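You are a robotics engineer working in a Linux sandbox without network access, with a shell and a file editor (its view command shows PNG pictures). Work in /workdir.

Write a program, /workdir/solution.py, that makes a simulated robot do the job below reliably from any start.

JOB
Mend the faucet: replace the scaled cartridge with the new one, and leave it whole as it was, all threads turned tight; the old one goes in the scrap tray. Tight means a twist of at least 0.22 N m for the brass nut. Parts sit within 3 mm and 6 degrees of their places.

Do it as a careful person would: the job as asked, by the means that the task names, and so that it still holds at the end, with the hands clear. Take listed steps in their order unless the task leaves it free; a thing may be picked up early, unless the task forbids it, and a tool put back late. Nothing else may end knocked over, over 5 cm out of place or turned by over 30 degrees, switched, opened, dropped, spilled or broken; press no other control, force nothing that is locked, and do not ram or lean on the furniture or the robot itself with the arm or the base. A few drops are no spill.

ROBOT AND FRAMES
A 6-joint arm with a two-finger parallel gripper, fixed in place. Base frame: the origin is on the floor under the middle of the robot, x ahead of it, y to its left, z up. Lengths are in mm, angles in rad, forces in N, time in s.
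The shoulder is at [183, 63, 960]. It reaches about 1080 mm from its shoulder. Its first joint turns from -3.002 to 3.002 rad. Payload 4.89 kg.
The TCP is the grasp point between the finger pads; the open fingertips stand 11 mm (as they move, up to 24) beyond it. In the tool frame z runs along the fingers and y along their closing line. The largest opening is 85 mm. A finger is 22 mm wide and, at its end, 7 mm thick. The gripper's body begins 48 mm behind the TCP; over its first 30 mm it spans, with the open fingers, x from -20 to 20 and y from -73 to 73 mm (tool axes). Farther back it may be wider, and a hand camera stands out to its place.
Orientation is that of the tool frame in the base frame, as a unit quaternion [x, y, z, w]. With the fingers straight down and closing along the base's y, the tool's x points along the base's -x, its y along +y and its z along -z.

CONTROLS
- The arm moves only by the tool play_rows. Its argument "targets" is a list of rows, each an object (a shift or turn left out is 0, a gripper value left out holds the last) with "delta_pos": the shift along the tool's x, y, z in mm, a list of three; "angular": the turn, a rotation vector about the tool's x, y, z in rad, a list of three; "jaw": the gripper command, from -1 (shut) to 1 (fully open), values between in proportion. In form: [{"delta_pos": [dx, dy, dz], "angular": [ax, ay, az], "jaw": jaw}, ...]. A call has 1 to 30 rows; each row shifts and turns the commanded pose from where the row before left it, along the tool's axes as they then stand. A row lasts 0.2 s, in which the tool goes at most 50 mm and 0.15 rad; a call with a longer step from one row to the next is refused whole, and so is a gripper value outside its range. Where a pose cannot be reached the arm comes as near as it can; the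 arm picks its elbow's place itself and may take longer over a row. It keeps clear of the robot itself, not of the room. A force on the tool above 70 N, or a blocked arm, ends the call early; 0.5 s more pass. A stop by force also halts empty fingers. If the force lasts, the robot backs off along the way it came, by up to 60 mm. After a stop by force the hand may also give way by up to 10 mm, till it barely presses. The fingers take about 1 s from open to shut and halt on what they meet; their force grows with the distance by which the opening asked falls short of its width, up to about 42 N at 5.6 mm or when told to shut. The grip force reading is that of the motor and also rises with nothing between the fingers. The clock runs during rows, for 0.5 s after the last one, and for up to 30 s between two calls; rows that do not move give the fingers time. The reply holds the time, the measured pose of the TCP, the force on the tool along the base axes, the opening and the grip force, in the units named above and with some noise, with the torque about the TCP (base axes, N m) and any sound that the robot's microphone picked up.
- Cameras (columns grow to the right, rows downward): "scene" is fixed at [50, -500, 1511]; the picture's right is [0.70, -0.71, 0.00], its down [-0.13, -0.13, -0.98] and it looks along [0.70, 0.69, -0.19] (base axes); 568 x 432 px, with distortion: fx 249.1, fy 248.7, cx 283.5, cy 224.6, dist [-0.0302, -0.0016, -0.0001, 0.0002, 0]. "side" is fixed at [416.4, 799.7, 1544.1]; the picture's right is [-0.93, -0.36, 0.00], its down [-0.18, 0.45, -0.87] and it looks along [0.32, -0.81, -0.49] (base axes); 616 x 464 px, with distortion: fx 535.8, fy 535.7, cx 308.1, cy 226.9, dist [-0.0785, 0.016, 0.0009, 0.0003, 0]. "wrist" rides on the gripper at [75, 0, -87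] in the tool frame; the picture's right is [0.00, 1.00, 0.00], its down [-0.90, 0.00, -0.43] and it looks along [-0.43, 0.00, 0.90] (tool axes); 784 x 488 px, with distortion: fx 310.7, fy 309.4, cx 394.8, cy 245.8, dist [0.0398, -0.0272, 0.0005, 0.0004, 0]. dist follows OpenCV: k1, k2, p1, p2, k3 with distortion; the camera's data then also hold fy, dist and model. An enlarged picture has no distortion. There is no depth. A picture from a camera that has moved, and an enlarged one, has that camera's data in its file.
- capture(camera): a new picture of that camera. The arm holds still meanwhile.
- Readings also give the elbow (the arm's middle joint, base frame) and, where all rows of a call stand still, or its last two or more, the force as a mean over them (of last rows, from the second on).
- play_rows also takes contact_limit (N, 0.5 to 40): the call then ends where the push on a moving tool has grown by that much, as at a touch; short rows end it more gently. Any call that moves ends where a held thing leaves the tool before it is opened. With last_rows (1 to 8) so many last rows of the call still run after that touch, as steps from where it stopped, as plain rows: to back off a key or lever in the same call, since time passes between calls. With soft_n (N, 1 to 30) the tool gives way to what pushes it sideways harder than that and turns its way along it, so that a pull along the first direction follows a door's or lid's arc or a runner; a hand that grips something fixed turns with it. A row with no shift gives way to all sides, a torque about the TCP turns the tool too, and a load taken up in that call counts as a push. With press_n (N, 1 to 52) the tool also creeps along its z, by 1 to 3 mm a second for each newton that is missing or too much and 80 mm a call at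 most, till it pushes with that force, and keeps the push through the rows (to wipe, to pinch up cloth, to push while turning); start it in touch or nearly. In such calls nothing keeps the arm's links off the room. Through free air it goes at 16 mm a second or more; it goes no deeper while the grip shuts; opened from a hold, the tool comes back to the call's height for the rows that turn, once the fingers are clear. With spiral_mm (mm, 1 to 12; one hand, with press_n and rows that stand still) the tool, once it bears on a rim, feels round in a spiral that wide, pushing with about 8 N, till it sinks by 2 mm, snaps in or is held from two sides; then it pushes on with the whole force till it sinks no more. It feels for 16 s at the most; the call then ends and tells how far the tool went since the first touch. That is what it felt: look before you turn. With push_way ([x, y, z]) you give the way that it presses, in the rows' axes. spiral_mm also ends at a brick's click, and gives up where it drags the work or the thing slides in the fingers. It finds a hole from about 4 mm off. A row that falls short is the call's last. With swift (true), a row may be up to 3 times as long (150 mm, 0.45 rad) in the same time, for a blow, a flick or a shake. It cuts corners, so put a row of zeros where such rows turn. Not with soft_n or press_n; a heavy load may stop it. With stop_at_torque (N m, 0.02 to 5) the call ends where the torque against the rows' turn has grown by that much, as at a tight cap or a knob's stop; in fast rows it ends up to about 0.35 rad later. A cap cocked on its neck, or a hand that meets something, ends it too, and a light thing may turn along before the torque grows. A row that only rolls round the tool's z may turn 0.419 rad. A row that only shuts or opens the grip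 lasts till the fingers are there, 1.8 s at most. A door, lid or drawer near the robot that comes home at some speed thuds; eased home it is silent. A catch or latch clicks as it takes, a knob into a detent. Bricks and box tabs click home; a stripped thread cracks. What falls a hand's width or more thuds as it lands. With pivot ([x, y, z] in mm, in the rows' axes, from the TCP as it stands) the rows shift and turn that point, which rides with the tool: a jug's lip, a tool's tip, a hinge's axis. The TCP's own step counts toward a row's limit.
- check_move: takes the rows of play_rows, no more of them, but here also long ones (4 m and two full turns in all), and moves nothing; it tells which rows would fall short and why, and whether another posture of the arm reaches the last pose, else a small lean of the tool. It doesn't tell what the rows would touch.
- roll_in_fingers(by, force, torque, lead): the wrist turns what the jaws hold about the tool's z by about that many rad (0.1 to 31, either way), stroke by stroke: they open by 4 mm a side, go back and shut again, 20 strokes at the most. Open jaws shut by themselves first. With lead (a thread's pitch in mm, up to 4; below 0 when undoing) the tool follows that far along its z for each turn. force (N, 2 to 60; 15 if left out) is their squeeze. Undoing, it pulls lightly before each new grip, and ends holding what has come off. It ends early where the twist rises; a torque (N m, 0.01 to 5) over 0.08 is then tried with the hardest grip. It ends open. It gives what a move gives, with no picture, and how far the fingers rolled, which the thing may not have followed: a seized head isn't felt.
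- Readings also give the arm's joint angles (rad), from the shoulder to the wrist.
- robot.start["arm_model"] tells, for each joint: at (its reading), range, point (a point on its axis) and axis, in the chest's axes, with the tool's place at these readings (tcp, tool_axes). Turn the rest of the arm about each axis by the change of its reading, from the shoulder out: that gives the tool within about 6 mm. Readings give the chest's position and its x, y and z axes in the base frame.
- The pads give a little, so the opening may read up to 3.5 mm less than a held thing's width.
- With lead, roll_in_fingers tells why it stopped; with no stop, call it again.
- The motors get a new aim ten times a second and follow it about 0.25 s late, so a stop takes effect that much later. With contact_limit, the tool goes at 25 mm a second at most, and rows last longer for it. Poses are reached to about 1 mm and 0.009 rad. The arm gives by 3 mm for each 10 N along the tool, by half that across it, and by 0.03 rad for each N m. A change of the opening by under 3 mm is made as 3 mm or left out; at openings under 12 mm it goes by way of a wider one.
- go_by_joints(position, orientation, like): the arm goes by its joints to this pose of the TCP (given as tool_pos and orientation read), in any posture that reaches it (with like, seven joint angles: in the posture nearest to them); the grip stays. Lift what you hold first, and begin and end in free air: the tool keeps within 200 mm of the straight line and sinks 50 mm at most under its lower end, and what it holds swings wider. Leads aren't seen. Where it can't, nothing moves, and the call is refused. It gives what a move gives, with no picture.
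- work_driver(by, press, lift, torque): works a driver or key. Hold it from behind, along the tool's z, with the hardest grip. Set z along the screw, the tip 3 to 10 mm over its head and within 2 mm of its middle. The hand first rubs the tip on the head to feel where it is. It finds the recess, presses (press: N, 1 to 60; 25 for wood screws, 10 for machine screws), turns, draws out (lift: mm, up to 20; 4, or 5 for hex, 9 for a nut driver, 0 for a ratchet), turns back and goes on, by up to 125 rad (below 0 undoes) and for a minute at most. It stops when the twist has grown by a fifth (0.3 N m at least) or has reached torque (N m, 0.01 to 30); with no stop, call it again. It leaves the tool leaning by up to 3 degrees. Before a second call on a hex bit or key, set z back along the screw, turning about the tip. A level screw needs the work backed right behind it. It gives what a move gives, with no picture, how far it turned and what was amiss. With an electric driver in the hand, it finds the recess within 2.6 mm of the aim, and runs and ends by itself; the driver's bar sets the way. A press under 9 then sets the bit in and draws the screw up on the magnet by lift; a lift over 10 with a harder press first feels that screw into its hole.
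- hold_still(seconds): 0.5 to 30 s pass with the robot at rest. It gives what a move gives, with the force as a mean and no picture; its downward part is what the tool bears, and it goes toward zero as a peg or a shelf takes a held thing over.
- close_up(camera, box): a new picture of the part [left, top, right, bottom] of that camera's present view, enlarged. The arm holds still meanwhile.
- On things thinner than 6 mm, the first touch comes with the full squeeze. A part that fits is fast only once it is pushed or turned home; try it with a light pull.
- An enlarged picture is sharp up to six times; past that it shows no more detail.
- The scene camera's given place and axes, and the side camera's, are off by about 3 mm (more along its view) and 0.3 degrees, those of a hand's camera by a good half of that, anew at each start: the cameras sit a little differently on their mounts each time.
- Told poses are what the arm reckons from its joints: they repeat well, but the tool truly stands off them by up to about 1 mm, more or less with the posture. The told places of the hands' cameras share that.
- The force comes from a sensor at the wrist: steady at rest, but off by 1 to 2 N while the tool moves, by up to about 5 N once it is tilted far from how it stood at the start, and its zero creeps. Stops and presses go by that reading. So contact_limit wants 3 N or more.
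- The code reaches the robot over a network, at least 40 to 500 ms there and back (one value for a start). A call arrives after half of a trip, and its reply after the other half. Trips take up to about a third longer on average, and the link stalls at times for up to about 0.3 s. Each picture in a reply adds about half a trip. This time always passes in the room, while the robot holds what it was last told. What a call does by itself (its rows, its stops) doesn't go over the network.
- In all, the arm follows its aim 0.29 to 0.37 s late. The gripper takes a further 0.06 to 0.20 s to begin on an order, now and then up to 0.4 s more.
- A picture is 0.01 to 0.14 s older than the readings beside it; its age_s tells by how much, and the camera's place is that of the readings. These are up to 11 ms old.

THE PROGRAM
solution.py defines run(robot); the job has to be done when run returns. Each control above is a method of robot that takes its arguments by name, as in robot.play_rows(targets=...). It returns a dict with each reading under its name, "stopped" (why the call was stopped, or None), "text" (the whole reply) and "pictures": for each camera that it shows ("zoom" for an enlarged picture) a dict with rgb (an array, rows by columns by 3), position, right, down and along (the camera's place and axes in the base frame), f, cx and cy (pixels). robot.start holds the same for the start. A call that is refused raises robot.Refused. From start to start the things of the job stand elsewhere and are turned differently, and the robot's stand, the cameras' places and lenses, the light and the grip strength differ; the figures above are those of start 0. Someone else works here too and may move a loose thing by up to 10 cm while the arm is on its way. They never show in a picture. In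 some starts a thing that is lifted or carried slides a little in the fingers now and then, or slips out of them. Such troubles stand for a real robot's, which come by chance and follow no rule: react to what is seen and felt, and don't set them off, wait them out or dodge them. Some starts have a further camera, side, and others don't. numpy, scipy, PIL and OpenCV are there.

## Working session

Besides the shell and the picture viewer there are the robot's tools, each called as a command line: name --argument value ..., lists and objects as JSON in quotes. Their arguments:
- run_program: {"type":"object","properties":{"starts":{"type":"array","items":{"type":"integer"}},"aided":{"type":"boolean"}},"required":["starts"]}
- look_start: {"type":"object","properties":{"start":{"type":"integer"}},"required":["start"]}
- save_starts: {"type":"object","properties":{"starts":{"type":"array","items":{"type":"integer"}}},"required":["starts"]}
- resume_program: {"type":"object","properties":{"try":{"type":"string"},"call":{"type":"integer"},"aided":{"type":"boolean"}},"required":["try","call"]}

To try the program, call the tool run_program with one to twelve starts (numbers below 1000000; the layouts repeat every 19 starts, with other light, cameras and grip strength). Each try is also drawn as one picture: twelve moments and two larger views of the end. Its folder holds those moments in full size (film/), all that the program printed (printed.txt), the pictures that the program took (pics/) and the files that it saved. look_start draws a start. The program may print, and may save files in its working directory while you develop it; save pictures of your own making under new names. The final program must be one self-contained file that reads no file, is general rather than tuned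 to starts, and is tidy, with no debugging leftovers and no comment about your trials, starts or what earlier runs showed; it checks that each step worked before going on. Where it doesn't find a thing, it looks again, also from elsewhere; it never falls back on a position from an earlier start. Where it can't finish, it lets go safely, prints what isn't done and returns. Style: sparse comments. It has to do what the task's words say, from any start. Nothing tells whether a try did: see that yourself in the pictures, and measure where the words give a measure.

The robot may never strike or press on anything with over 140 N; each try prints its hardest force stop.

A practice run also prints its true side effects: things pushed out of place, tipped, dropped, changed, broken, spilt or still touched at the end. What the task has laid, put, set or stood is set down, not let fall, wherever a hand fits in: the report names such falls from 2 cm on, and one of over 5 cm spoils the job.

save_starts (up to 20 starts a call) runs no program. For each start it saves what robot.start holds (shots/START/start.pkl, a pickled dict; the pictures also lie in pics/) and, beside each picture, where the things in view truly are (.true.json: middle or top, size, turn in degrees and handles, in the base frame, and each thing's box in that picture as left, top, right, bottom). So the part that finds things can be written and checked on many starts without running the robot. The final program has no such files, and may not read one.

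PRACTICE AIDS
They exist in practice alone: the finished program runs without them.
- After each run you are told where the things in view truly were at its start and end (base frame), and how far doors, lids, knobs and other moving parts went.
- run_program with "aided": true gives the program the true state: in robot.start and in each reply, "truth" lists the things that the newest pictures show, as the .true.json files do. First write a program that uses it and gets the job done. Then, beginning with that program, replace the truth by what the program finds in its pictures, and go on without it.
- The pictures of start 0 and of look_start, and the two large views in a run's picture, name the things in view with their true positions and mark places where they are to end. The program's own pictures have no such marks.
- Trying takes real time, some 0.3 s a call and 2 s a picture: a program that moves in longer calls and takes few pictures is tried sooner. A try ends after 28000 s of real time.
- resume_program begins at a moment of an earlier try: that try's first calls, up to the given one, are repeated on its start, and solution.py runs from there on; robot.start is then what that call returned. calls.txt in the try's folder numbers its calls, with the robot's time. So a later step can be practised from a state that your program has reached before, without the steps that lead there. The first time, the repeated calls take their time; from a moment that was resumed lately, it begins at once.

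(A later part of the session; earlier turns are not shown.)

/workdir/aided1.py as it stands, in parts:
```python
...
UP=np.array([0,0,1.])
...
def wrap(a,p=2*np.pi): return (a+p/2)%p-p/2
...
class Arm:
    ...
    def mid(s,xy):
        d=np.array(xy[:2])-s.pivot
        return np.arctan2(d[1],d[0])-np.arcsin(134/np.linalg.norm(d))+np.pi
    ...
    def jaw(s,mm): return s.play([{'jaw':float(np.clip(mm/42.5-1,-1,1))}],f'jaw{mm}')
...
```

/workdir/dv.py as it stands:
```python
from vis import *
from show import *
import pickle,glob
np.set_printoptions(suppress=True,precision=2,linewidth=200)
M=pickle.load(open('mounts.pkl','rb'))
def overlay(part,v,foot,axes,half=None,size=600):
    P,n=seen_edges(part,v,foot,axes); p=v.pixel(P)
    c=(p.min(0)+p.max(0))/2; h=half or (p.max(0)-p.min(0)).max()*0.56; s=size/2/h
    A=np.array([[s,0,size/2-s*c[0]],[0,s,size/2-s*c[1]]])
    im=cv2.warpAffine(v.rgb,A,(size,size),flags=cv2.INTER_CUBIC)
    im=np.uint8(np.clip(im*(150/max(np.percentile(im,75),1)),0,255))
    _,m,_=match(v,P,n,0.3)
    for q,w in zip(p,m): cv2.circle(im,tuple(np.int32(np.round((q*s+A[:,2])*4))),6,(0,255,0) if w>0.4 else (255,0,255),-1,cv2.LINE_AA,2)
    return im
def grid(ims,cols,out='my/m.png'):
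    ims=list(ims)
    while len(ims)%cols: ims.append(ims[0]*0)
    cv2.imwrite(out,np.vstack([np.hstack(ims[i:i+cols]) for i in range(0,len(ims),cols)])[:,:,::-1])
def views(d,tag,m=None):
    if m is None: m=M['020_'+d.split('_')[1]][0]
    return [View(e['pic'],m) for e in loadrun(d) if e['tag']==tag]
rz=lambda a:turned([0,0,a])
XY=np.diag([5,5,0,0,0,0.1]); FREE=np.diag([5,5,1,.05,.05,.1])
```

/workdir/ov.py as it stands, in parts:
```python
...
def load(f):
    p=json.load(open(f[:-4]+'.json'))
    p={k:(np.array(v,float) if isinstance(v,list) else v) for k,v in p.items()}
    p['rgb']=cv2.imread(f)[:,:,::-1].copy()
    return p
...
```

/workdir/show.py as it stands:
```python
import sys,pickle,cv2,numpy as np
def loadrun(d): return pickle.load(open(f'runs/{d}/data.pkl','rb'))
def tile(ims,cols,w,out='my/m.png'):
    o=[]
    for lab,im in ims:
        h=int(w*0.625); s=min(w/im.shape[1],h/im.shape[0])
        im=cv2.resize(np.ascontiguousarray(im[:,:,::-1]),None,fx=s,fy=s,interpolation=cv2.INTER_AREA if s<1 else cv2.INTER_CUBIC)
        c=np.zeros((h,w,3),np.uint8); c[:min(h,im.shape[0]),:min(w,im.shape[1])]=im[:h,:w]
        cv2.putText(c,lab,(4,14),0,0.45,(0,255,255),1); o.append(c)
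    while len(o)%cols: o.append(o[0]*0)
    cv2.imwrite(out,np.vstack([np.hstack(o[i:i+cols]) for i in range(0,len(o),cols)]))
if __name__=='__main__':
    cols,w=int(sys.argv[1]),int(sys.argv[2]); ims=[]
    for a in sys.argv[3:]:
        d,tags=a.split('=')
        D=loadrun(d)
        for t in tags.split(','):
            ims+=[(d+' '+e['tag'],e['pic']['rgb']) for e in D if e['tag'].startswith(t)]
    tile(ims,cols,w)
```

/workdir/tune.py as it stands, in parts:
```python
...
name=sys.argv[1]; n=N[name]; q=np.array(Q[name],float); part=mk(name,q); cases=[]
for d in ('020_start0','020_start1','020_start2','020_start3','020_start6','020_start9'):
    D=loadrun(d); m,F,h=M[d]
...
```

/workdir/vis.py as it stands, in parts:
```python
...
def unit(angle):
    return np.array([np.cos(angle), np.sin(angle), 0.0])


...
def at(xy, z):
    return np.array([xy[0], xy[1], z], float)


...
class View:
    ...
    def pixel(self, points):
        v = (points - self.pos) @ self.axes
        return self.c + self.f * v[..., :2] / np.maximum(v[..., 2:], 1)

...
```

```bash
cd /workdir && grep -h -B2 -A4 "left the tool" runs/020*/log.txt | cut -c1-210 | head -60; grep -h "tug\|undo" runs/020_start8/log.txt | cut -c1-200; python3 -c "
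import pickle
s=pickle.load(open('shots/0/start.pkl','rb')); print(s['arm_model']); print(s.keys())"
```

```text
jaw51.5 t=366.6 p=[714.1, 301.2, 906.2] yaw=194.3 F=[0.4, -0.5, 0.8] T=[0.03, 0.05, -0.01] op=53.9 gf=18.9 j6=-0.003 ['mean force: [0.21, -0.44, 0.89]']
go t=369.1 p=[713.8, 301.2, 1066.5] yaw=194.3 F=[0.2, -0.3, 0.0] T=[0.03, 0.02, -0.02] op=53.9 gf=19.6 j6=-0.003 
go t=370.5 p=[679.6, 388.1, 1065.8] yaw=201.6 F=[0.3, -0.7, 0.2] T=[0.1, 0.04, 0.0] op=51.3 gf=0.1 j6=0.0 ['heard: thud', 'stopped in row 4: the held thing left the tool; the commanded pose is now the measured 
go t=372.2 p=[679.6, 388.8, 1040.1] yaw=201.6 F=[0.7, -0.2, 0.4] T=[0.02, 0.11, 0.0] op=85.1 gf=0.0 j6=0.0 
     TRUE lost faucet dome [703.0, 346.0, 896.0] -61.0 0 [880.0, 912.0] rel [ -6.  -48.4 144.1]
--
     TRUE up:faucet lever brass nut [456.0, -484.0, 987.0] -135.0 0 [976.0, 999.0] rel [-0.2  0.7 77.7]
     TRUE up:faucet lever faucet lever [480.0, -460.0, 1058.0] -135.0 0 [1040.0, 1077.0] rel [-34.1   0.7   6.7]
go t=40.0 p=[301.3, -592.5, 1065.3] yaw=148.4 F=[0.4, 0.3, -0.3] T=[-0.03, 0.08, -0.01] op=36.1 gf=0.0 j6=-0.846 ['heard: thud', 'stopped in row 10: the held thing left the tool; the commanded pose is now the m
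go t=41.6 p=[300.7, -592.7, 1039.7] yaw=148.4 F=[0.5, 0.3, 0.2] T=[-0.05, 0.09, 0.01] op=84.8 gf=0.0 j6=-0.845 
     TRUE lost new cartridge [414.0, -639.0, 917.0] 126.0 0 [880.0, 954.0] rel [-120.7   19.3  122.9]
     TRUE lost faucet lever [413.0, -610.0, 898.0] -169.0 134 [870.0, 926.0] rel [-104.6   43.4  142. ]
--
go t=243.7 p=[605.9, 394.1, 905.1] yaw=203.8 F=[0.5, -0.6, 0.8] T=[0.09, 0.09, 0.01] op=68.8 gf=0.1 j6=0.012 
jaw43.5 t=245.9 p=[605.9, 394.1, 905.0] yaw=204.2 F=[0.5, -0.2, 0.6] T=[0.02, 0.09, 0.02] op=46.4 gf=17.2 j6=0.005 ['mean force: [0.61, -0.32, 0.68]']
go t=248.0 p=[605.8, 393.8, 1053.0] yaw=204.2 F=[0.8, -0.3, -0.4] T=[0.03, 0.11, 0.01] op=43.6 gf=0.0 j6=0.005 ['stopped in row 6: the held thing left the tool; the commanded pose is now the measured one']
go t=249.8 p=[605.6, 393.9, 1039.5] yaw=204.1 F=[0.5, -0.1, 0.7] T=[0.03, 0.08, 0.01] op=85.0 gf=0.0 j6=0.005 
     TRUE lost brass nut [584.0, 381.0, 892.0] -107.0 0 [880.0, 903.0] rel [ 25.2  -2.3 147.5]
--
go t=227.6 p=[491.4, -449.7, 1062.5] yaw=-31.3 F=[-0.8, 0.2, -0.6] T=[-0.02, -0.1, -0.04] op=46.4 gf=19.3 j6=2.665 
     TRUE up:brass nut brass nut [491.0, -450.0, 1045.0] -76.0 0 [1033.0, 1057.0] rel [-0.1  0.5 17.5]
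go t=230.1 p=[379.7, -485.2, 1063.9] yaw=29.2 F=[-0.5, -0.3, 0.0] T=[0.04, -0.07, 0.0] op=42.9 gf=0.0 j6=1.41 ['heard: thud', 'stopped in row 8: the held thing left the tool; the commanded pose is now the measu
go t=231.7 p=[379.9, -485.2, 1040.0] yaw=29.2 F=[-0.2, 0.3, 0.1] T=[-0.04, -0.03, -0.01] op=85.1 gf=0.0 j6=1.408 
undo t=93.9 p=[490.3, -449.0, 1002.3] yaw=206.6 F=[-1.8, 3.9, -0.2] T=[-0.31, 0.05, 0.01] op=46.4 gf=39.2 j6=-1.487 
undo t=96.7 p=[490.8, -449.8, 1002.7] yaw=270.0 F=[-0.4, 0.6, -4.7] T=[-0.18, -0.31, 0.05] op=46.4 gf=38.8 j6=-2.595 ['mean force: [-0.6, 0.26, -4.03]']
tug t=98.5 p=[490.8, -449.8, 1002.7] yaw=270.0 F=[0.4, -0.8, -14.4] T=[0.25, 0.02, 0.03] op=46.4 gf=39.0 j6=-2.595 ['mean force: [-0.94, -0.31, -12.81]']
     TRUE undo brass nut [491.0, -449.0, 989.0] 165.0 0 [977.0, 1001.0] rel [-0.8 -0.2 13.7]
undo t=113.7 p=[490.0, -449.3, 1004.0] yaw=206.3 F=[-3.2, 1.1, -0.2] T=[-0.11, 0.02, -0.04] op=46.4 gf=39.3 j6=-1.485 
undo t=116.5 p=[490.8, -449.9, 1004.2] yaw=270.0 F=[-0.7, 0.6, -4.7] T=[-0.07, -0.13, -0.02] op=46.4 gf=38.8 j6=-2.595 ['mean force: [-0.34, -0.02, -4.31]']
tug t=118.2 p=[490.8, -450.0, 1004.2] yaw=270.0 F=[-1.2, 0.5, -14.3] T=[0.0, -0.02, 0.0] op=46.4 gf=38.4 j6=-2.595 ['mean force: [-1.07, 0.47, -13.45]']
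     TRUE undo brass nut [491.0, -449.0, 991.0] 105.0 0 [979.0, 1002.0] rel [-1.  -0.2 13.2]
undo t=133.4 p=[490.3, -449.0, 1004.9] yaw=206.2 F=[-2.5, 2.0, -3.9] T=[-0.02, -0.09, -0.05] op=46.4 gf=38.6 j6=-1.48 
undo t=136.2 p=[490.8, -449.4, 1005.2] yaw=269.7 F=[-2.1, 2.0, -4.0] T=[0.02, -0.08, -0.04] op=46.4 gf=39.2 j6=-2.588 ['mean force: [-2.05, 2.07, -3.95]']
tug t=138.0 p=[490.8, -449.4, 1005.2] yaw=269.6 F=[-1.3, 0.0, -15.0] T=[0.05, -0.08, -0.04] op=46.4 gf=38.6 j6=-2.587 ['mean force: [-0.81, -0.42, -14.21]']
     TRUE undo brass nut [491.0, -449.0, 992.0] 45.0 0 [981.0, 1004.0] rel [-0.4 -0.3 13.2]
undo t=153.4 p=[491.2, -449.7, 1008.0] yaw=206.5 F=[-2.6, 1.7, 0.2] T=[0.12, 0.05, 0.0] op=46.4 gf=39.2 j6=-1.487 
undo t=156.1 p=[491.3, -449.7, 1008.4] yaw=269.4 F=[-0.8, -0.2, -0.7] T=[0.02, -0.12, 0.0] op=46.4 gf=38.9 j6=-2.583 ['mean force: [-0.74, -0.23, -0.46]']
tug t=157.9 p=[490.9, -449.6, 1012.0] yaw=269.4 F=[0.0, -0.2, -0.7] T=[0.04, 0.0, -0.01] op=46.4 gf=39.1 j6=-2.581 ['mean force: [-0.21, -0.3, -0.54]']
     TRUE undo brass nut [492.0, -450.0, 999.0] -16.0 0 [988.0, 1011.0] rel [ 0.4 -1.1 13. ]
undo t=172.9 p=[491.4, -448.7, 1009.2] yaw=205.7 F=[0.4, 2.9, -1.9] T=[0.09, 0.01, -0.3] op=47.3 gf=39.8 j6=-1.47 
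undo t=175.7 p=[491.0, -450.0, 1010.0] yaw=269.1 F=[-0.8, -0.5, -0.3] T=[0.09, 0.03, -0.08] op=46.9 gf=39.5 j6=-2.58 ['mean force: [-1.12, -0.24, -1.19]']
tug t=177.5 p=[491.2, -449.9, 1013.2] yaw=269.2 F=[-0.6, -0.6, -1.4] T=[0.08, -0.08, -0.02] op=46.9 gf=39.8 j6=-2.581 ['mean force: [-0.58, -0.61, -1.73]']
     TRUE undo brass nut [492.0, -449.0, 996.0] -13.0 0 [985.0, 1008.0] rel [-0.9 -0.8 17.2]
undo t=193.1 p=[490.3, -449.8, 1010.3] yaw=206.1 F=[-4.9, 0.4, -1.5] T=[-0.03, -0.1, -0.01] op=46.4 gf=39.3 j6=-1.478 
undo t=195.8 p=[491.2, -450.2, 1011.5] yaw=268.9 F=[-0.7, -0.3, -1.2] T=[0.02, -0.1, -0.01] op=46.4 gf=39.3 j6=-2.574 ['mean force: [-0.6, -0.56, -0.95]']
tug t=197.6 p=[491.2, -450.1, 1015.0] yaw=268.9 F=[-0.6, -0.2, -1.0] T=[0.03, -0.1, -0.01] op=46.4 gf=39.1 j6=-2.574 ['mean force: [-0.64, -0.18, -1.12]']
     TRUE undo brass nut [492.0, -449.0, 1000.0] -75.0 0 [988.0, 1012.0] rel [-1.1 -0.8 15. ]
undo t=212.4 p=[491.0, -448.9, 1011.9] yaw=205.5 F=[-1.8, 4.4, -1.3] T=[0.03, -0.12, -0.14] op=47.3 gf=39.4 j6=-1.466 
undo t=215.2 p=[490.9, -449.9, 1012.9] yaw=268.5 F=[-0.7, 0.0, 0.4] T=[-0.02, -0.08, -0.11] op=46.4 gf=39.1 j6=-2.567 ['mean force: [-1.11, 0.02, 0.05]']
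tug t=217.0 p=[491.1, -449.9, 1016.2] yaw=268.7 F=[-0.2, 0.2, -0.8] T=[-0.03, -0.02, -0.03] op=46.4 gf=39.3 j6=-2.571 ['mean force: [-0.55, 0.0, -1.2]']
     TRUE undo brass nut [492.0, -449.0, 997.0] -75.0 0 [985.0, 1008.0] rel [-0.9 -1.  19.2]
{'at': [-1.09676, -0.29304, 0.0, 1.31842, 1.0259, 1.5708, -1.09642], 'range': [[-2.96706, 2.96706], [-1.65806, 1.95477], [0.0, 0.0], [0.03491, 2.86234], [-1.15192, 4.76475], [-2.96706, 2.96706], [-3.05433, 3.05433]], 'point': [[60.0, 0.0, 0.0], [182.8, 63.0, 0.0], [182.8, 63.0, 0.0], [10.2, 112.4, 406.9], [163.2, -185.7, 610.2], [276.2, -127.7, 610.2], [321.8, -216.8, 510.3]], 'axis': [[0.0, 0.0, 1.0], [0.8897, 0.4566, 0.0], [0.0, 0.0, 0.0], [0.8897, 0.4566, 0.0], [-0.8897, -0.4566, 0.0], [-0.4566, 0.8897, -0.0005], [0.0002, -0.0004, -1.0]], 'slides': [False, False, False, False, False, False, False], 'tcp': [321.9, -216.8, 368.2], 'tool_axes': [[-1.0, 0.0003, -0.0002], [0.0003, 1.0, -0.0004], [0.0002, -0.0004, -1.0]]}
dict_keys(['stopped', 'text', 'clock', 'tool_pos', 'orientation', 'wrist_force', 'torque', 'opening', 'grasp_force', 'joint angles', 'elbow', 'chest position', 'chest axes', 'pictures', 'arm_model'])
```

```bash
cd /workdir && python3 -c "
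import json,glob,numpy as np
for s in range(19):
    T={}
    for f in glob.glob(f'shots/{s}/pics/*.true.json'):
        d=json.load(open(f))
        for t in (d if isinstance(d,list) else d['things']):
            if 'centre' in t: T[t['name']]=t
    p=np.array([60,0]); F=np.array(T['faucet dome']['centre'][:2]); h=np.radians(T['faucet lever']['yaw'])+np.pi
    V=np.array([np.cos(h),np.sin(h)]);U=np.array([V[1],-V[0]])
    uv=lambda q:np.round([(np.array(q[:2])-F)@U,(np.array(q[:2])-F)@V])
    r=lambda n:round(np.linalg.norm(np.array(T[n]['centre'][:2])-p))
    print(s,'pivot',uv(p),'rF',r('faucet dome'),'tray',r('scrap tray'),uv(T['scrap tray']['centre']),T['scrap tray']['size'],'new',r('new cartridge'),uv(T['new cartridge']['centre']),T['kitchen faucet']['size'])
print(T.keys())
"
```

```text
Traceback (most recent call last):
  File "<string>", line 13, in <module>
    print(s,'pivot',uv(p),'rF',r('faucet dome'),'tray',r('scrap tray'),uv(T['scrap tray']['centre']),T['scrap tray']['size'],'new',r('new cartridge'),uv(T['new cartridge']['centre']),T['kitchen faucet']['size'])
                                                       ~^^^^^^^^^^^^^^
  File "<string>", line 12, in <lambda>
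    r=lambda n:round(np.linalg.norm(np.array(T[n]['centre'][:2])-p))
                                             ~^^^
KeyError: 'scrap tray'
```

```bash
cd /workdir && python3 -c "
import json,glob,numpy as np
for s in range(19):
    T={}
    for f in glob.glob(f'shots/{s}/pics/*.true.json'):
        d=json.load(open(f))
        for t in (d if isinstance(d,list) else d['things']):
            if 'centre' in t: T[t['name']]=t
    if 'faucet lever' not in T or 'faucet dome' not in T: print(s,list(T)); continue
    p=np.array([60,0]); F=np.array(T['faucet dome']['centre'][:2]); h=np.radians(T['faucet lever']['yaw'])+np.pi
    V=np.array([np.cos(h),np.sin(h)]);U=np.array([V[1],-V[0]])
    uv=lambda q:np.round([(np.array(q[:2])-F)@U,(np.array(q[:2])-F)@V])
    r=lambda n:round(np.linalg.norm(np.array(T[n]['centre'][:2])-p))
    g=lambda n:(r(n),uv(T[n]['centre'])) if n in T else None
    print(s,'pivot',uv(p),'rF',r('faucet dome'),'tray',g('scrap tray'),round(np.linalg.norm(F-15*U+315*V-p)),'new',g('new cartridge'))
print(T['kitchen faucet'],T.keys())
"
```

```text
0 pivot [-755.   70.] rF 758 tray None 780 new (720, array([ -77., -172.]))
1 pivot [-705.   70.] rF 708 tray None 732 new (775, array([  45., -127.]))
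2 pivot [-773.   77.] rF 777 tray None 794 new (802, array([   1., -133.]))
3 pivot [-723.   27.] rF 723 tray None 764 new (806, array([  71., -115.]))
4 pivot [-822.   77.] rF 826 tray None 842 new (863, array([   8., -156.]))
5 pivot [-622.   62.] rF 625 tray None 658 new (727, array([  77., -136.]))
6 pivot [-673.  -23.] rF 674 tray None 740 new (546, array([-127.,  -25.]))
7 pivot [-723.  -23.] rF 723 tray None 784 new (770, array([  37., -144.]))
8 pivot [-622.   13.] rF 622 tray None 678 new (623, array([ -26., -168.]))
9 pivot [-822.   28.] rF 823 tray None 857 new (869, array([  25., -164.]))
10 pivot [-773.   28.] rF 773 tray None 811 new (827, array([  41., -117.]))
11 pivot [-773.   28.] rF 773 tray None 811 new (771, array([ -32., -186.]))
12 pivot [-605.   70.] rF 609 tray (639, array([-15., 315.])) 639 new (638, array([ -35., -216.]))
13 pivot [-823.  -23.] rF 823 tray None 876 new (723, array([-104.,  -94.]))
14 pivot [-723.   78.] rF 727 tray None 746 new (684, array([ -92., -188.]))
15 pivot [-773.   77.] rF 777 tray None 794 new (745, array([ -55., -123.]))
16 pivot [-773.  -73.] rF 776 tray None 851 new (830, array([  48., -195.]))
17 pivot [-773.   77.] rF 777 tray None 794 new (851, array([  54., -122.]))
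18 pivot [-773.   77.] rF 777 tray None 794 new (861, array([  46., -190.]))Traceback (most recent call last):
  File "<string>", line 16, in <module>
    print(T['kitchen faucet'],T.keys())
          ~^^^^^^^^^^^^^^^^^^
KeyError: 'kitchen faucet'
```

```bash
cd /workdir && cat > exp_geo.py <<'EOF'
import sys; sys.path.insert(0,'/workdir')
from aided1 import *
def go(robot):
    a=Arm(robot); out=[]
    sc=robot.start['pictures']['scene']
    P=np.array([430,-200,1400.])
    az=np.arctan2(*(P-sc['position'])[1::-1])
    for yaw,jaws in ((az+np.pi/2,(85,)),(az+np.pi,(85,55,24,0))):
        m=a.mid(P); yaw=m+wrap(yaw-m)
        a.go(P,yaw)
        for j in jaws:
            a.jaw(j)
            d=P+60*UP-sc['position']; u=sc['cx']+sc['f']*(d@sc['right'])/(d@sc['along']); v=sc['cy']+sc['f']*(d@sc['down'])/(d@sc['along'])
            r=robot.close_up(camera='scene',box=[int(u-92),int(v-80),int(u+92),int(v+60)])
            out.append((r['pictures']['zoom'],a.pos,a.rot,j))
    pickle.dump(out,open('geo.pkl','wb'))
EOF
cat > solution.py <<'EOF'
import sys; sys.path.insert(0,'/workdir')
import exp_geo
def run(robot): exp_geo.go(robot)
EOF
```

```text
(no output)
```

run_program --starts '[0]' --aided true

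```text
start 0: the program ran to its end; ended at 15 s after 12 calls; force stops 0; side effects: none; picture: runs/022_start0/film.png
truly, at the start (base frame, mm): new cartridge middle [738.0, -242.0, 917.0], turned 56.0 degrees; faucet dome middle [815.0, -70.0, 990.0], turned -90.0 degrees; faucet lever middle [815.0, -37.0, 1034.0], turned -90.0 degrees; scaled cartridge middle [815.0, -70.0, 995.0], turned -90.0 degrees; scrap tray top [800.0, 245.0, 884.0], turned 0.0 degrees
truly, at the end (base frame, mm): new cartridge middle [738.0, -242.0, 917.0], turned 56.0 degrees; faucet dome middle [815.0, -70.0, 990.0], turned -90.0 degrees; faucet lever middle [815.0, -37.0, 1034.0], turned -90.0 degrees; scaled cartridge middle [815.0, -70.0, 995.0], turned -90.0 degrees; scrap tray top [800.0, 245.0, 884.0], turned 0.0 degrees
```

```bash
cd /workdir && cat > t7.py <<'EOF'
from dv import *
G=pickle.load(open('runs/022_start0/geo.pkl','rb'))
ims=[]
for k,(pic,pos,R,j) in enumerate(G[:4]):
    v=View(pic,np.zeros(6)); s=2.5
    a=R[:,0] if k==0 else R[:,1]
    P=pos+(np.arange(900)/s-180)[None,:,None]*a+(np.arange(800)/s-290)[:,None,None]*R[:,2]
    im=cv2.remap(v.rgb,v.pixel(P).astype(np.float32),None,cv2.INTER_CUBIC)
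    im=np.uint8(255*(im/255)**0.55).copy()
    for x in range(-180,180,20):
        cv2.line(im,(int((x+180)*s),0),(int((x+180)*s),800),(0,255,255) if x==0 else (0,140,140),1); cv2.putText(im,str(x),(int((x+180)*s)+2,12),0,0.4,(255,255,0),1)
    for z in range(-280,30,20):
        cv2.line(im,(0,int((z+290)*s)),(900,int((z+290)*s)),(0,255,255) if z==0 else (0,140,140),1); cv2.putText(im,str(z),(2,int((z+290)*s)-2),0,0.4,(255,255,0),1)
    ims.append(im)
grid(ims,2)
EOF
python3 t7.py
```

```text
(no output)
```

View /workdir/my/m.png

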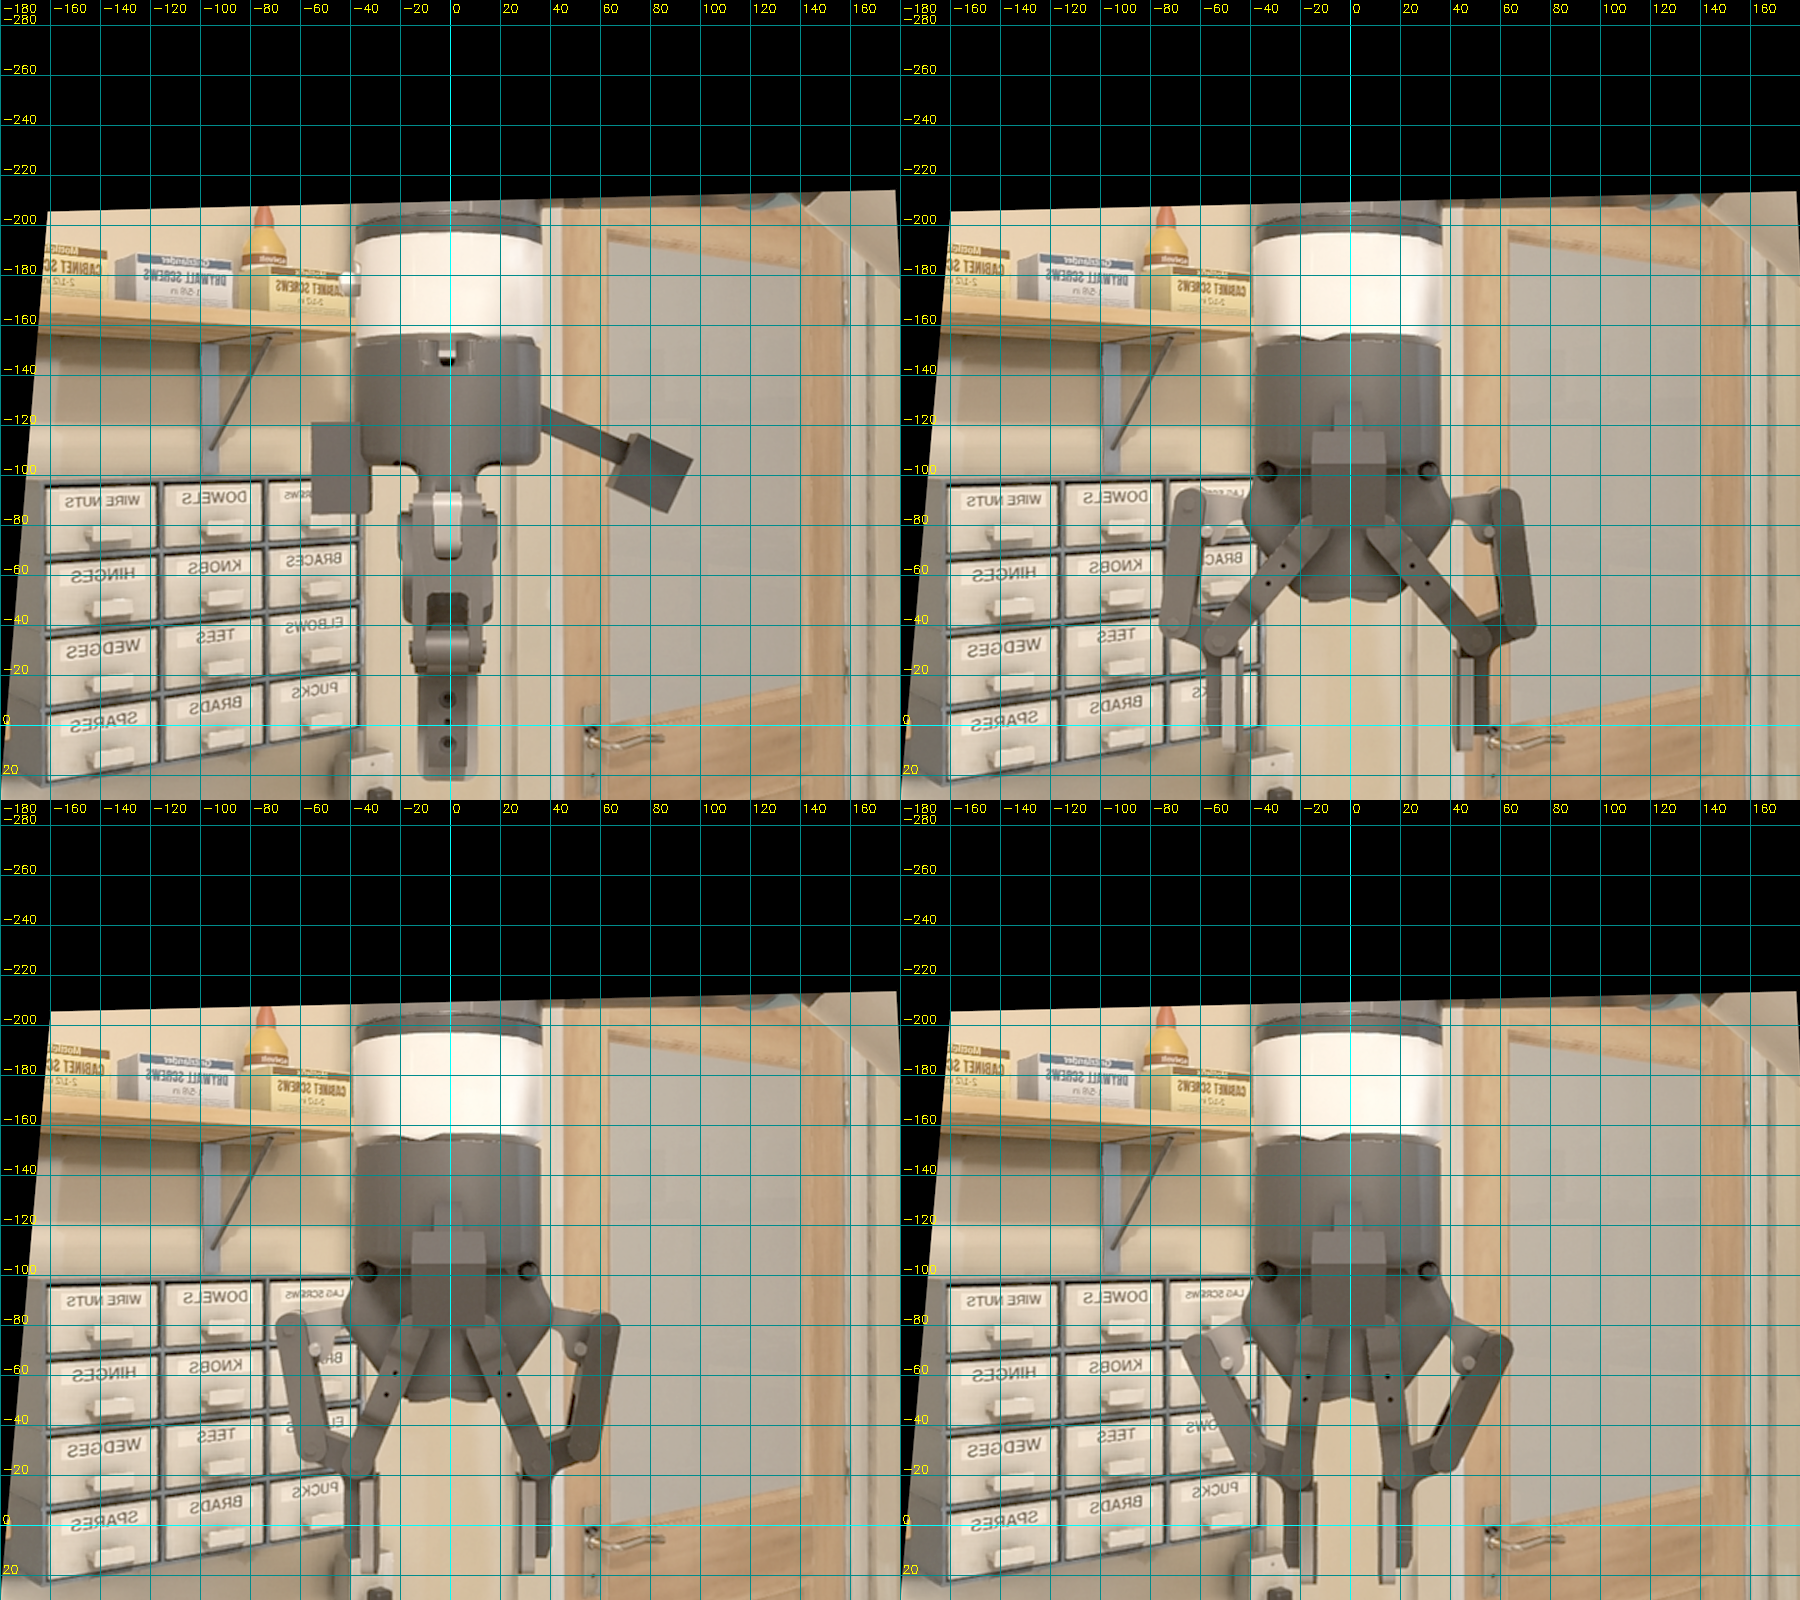

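```bash
cd /workdir && cat > t8.py <<'EOF'
from dv import *
ims=[]
for d,tag in (('020_start4','slab'),('020_start9','slab'),('020_start8','survey1'),('020_start0','survey1')):
    v=views(d,tag)[0]
    T=[e['truth'] for e in loadrun(d) if e['tag']=='lever0'][0]
    F=at(T['faucet dome']['centre'],880); h=np.radians(T['faucet lever']['yaw'])+np.pi
    V=unit(h);U=unit(h-np.pi/2); s=2.5
    if tag=='slab': P=F+(np.arange(900)/s-100)[None,:,None]*V+(200-np.arange(600)/s)[:,None,None]*UP
    else: P=F+30*UP+(np.arange(900)/s-100)[None,:,None]*V-(200-np.arange(600)/s-80)[:,None,None]*U
    im=cv2.remap(v.rgb,v.pixel(P).astype(np.float32),None,cv2.INTER_CUBIC)
    im=np.uint8(255*(im/255)**0.7).copy()
    for x in range(-100,260,20):
        cv2.line(im,(int((x+100)*s),0),(int((x+100)*s),800),(0,140,140),1); cv2.putText(im,str(x),(int((x+100)*s)+2,12),0,0.4,(255,255,0),1)
    for z in range(-40,200,20):
        cv2.line(im,(0,int((200-z)*s)),(900,int((200-z)*s)),(0,140,140),1); cv2.putText(im,str(z if tag=='slab' else z-80),(2,int((200-z)*s)-2),0,0.4,(255,255,0),1)
    ims.append(im)
grid(ims,2)
EOF
python3 t8.py; python3 show.py 5 380 021_start1=lie 020_start1=on:,seat,tray; cp my/m.png my/m2.png; python3 t8.py
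```

```text
(no output)
```

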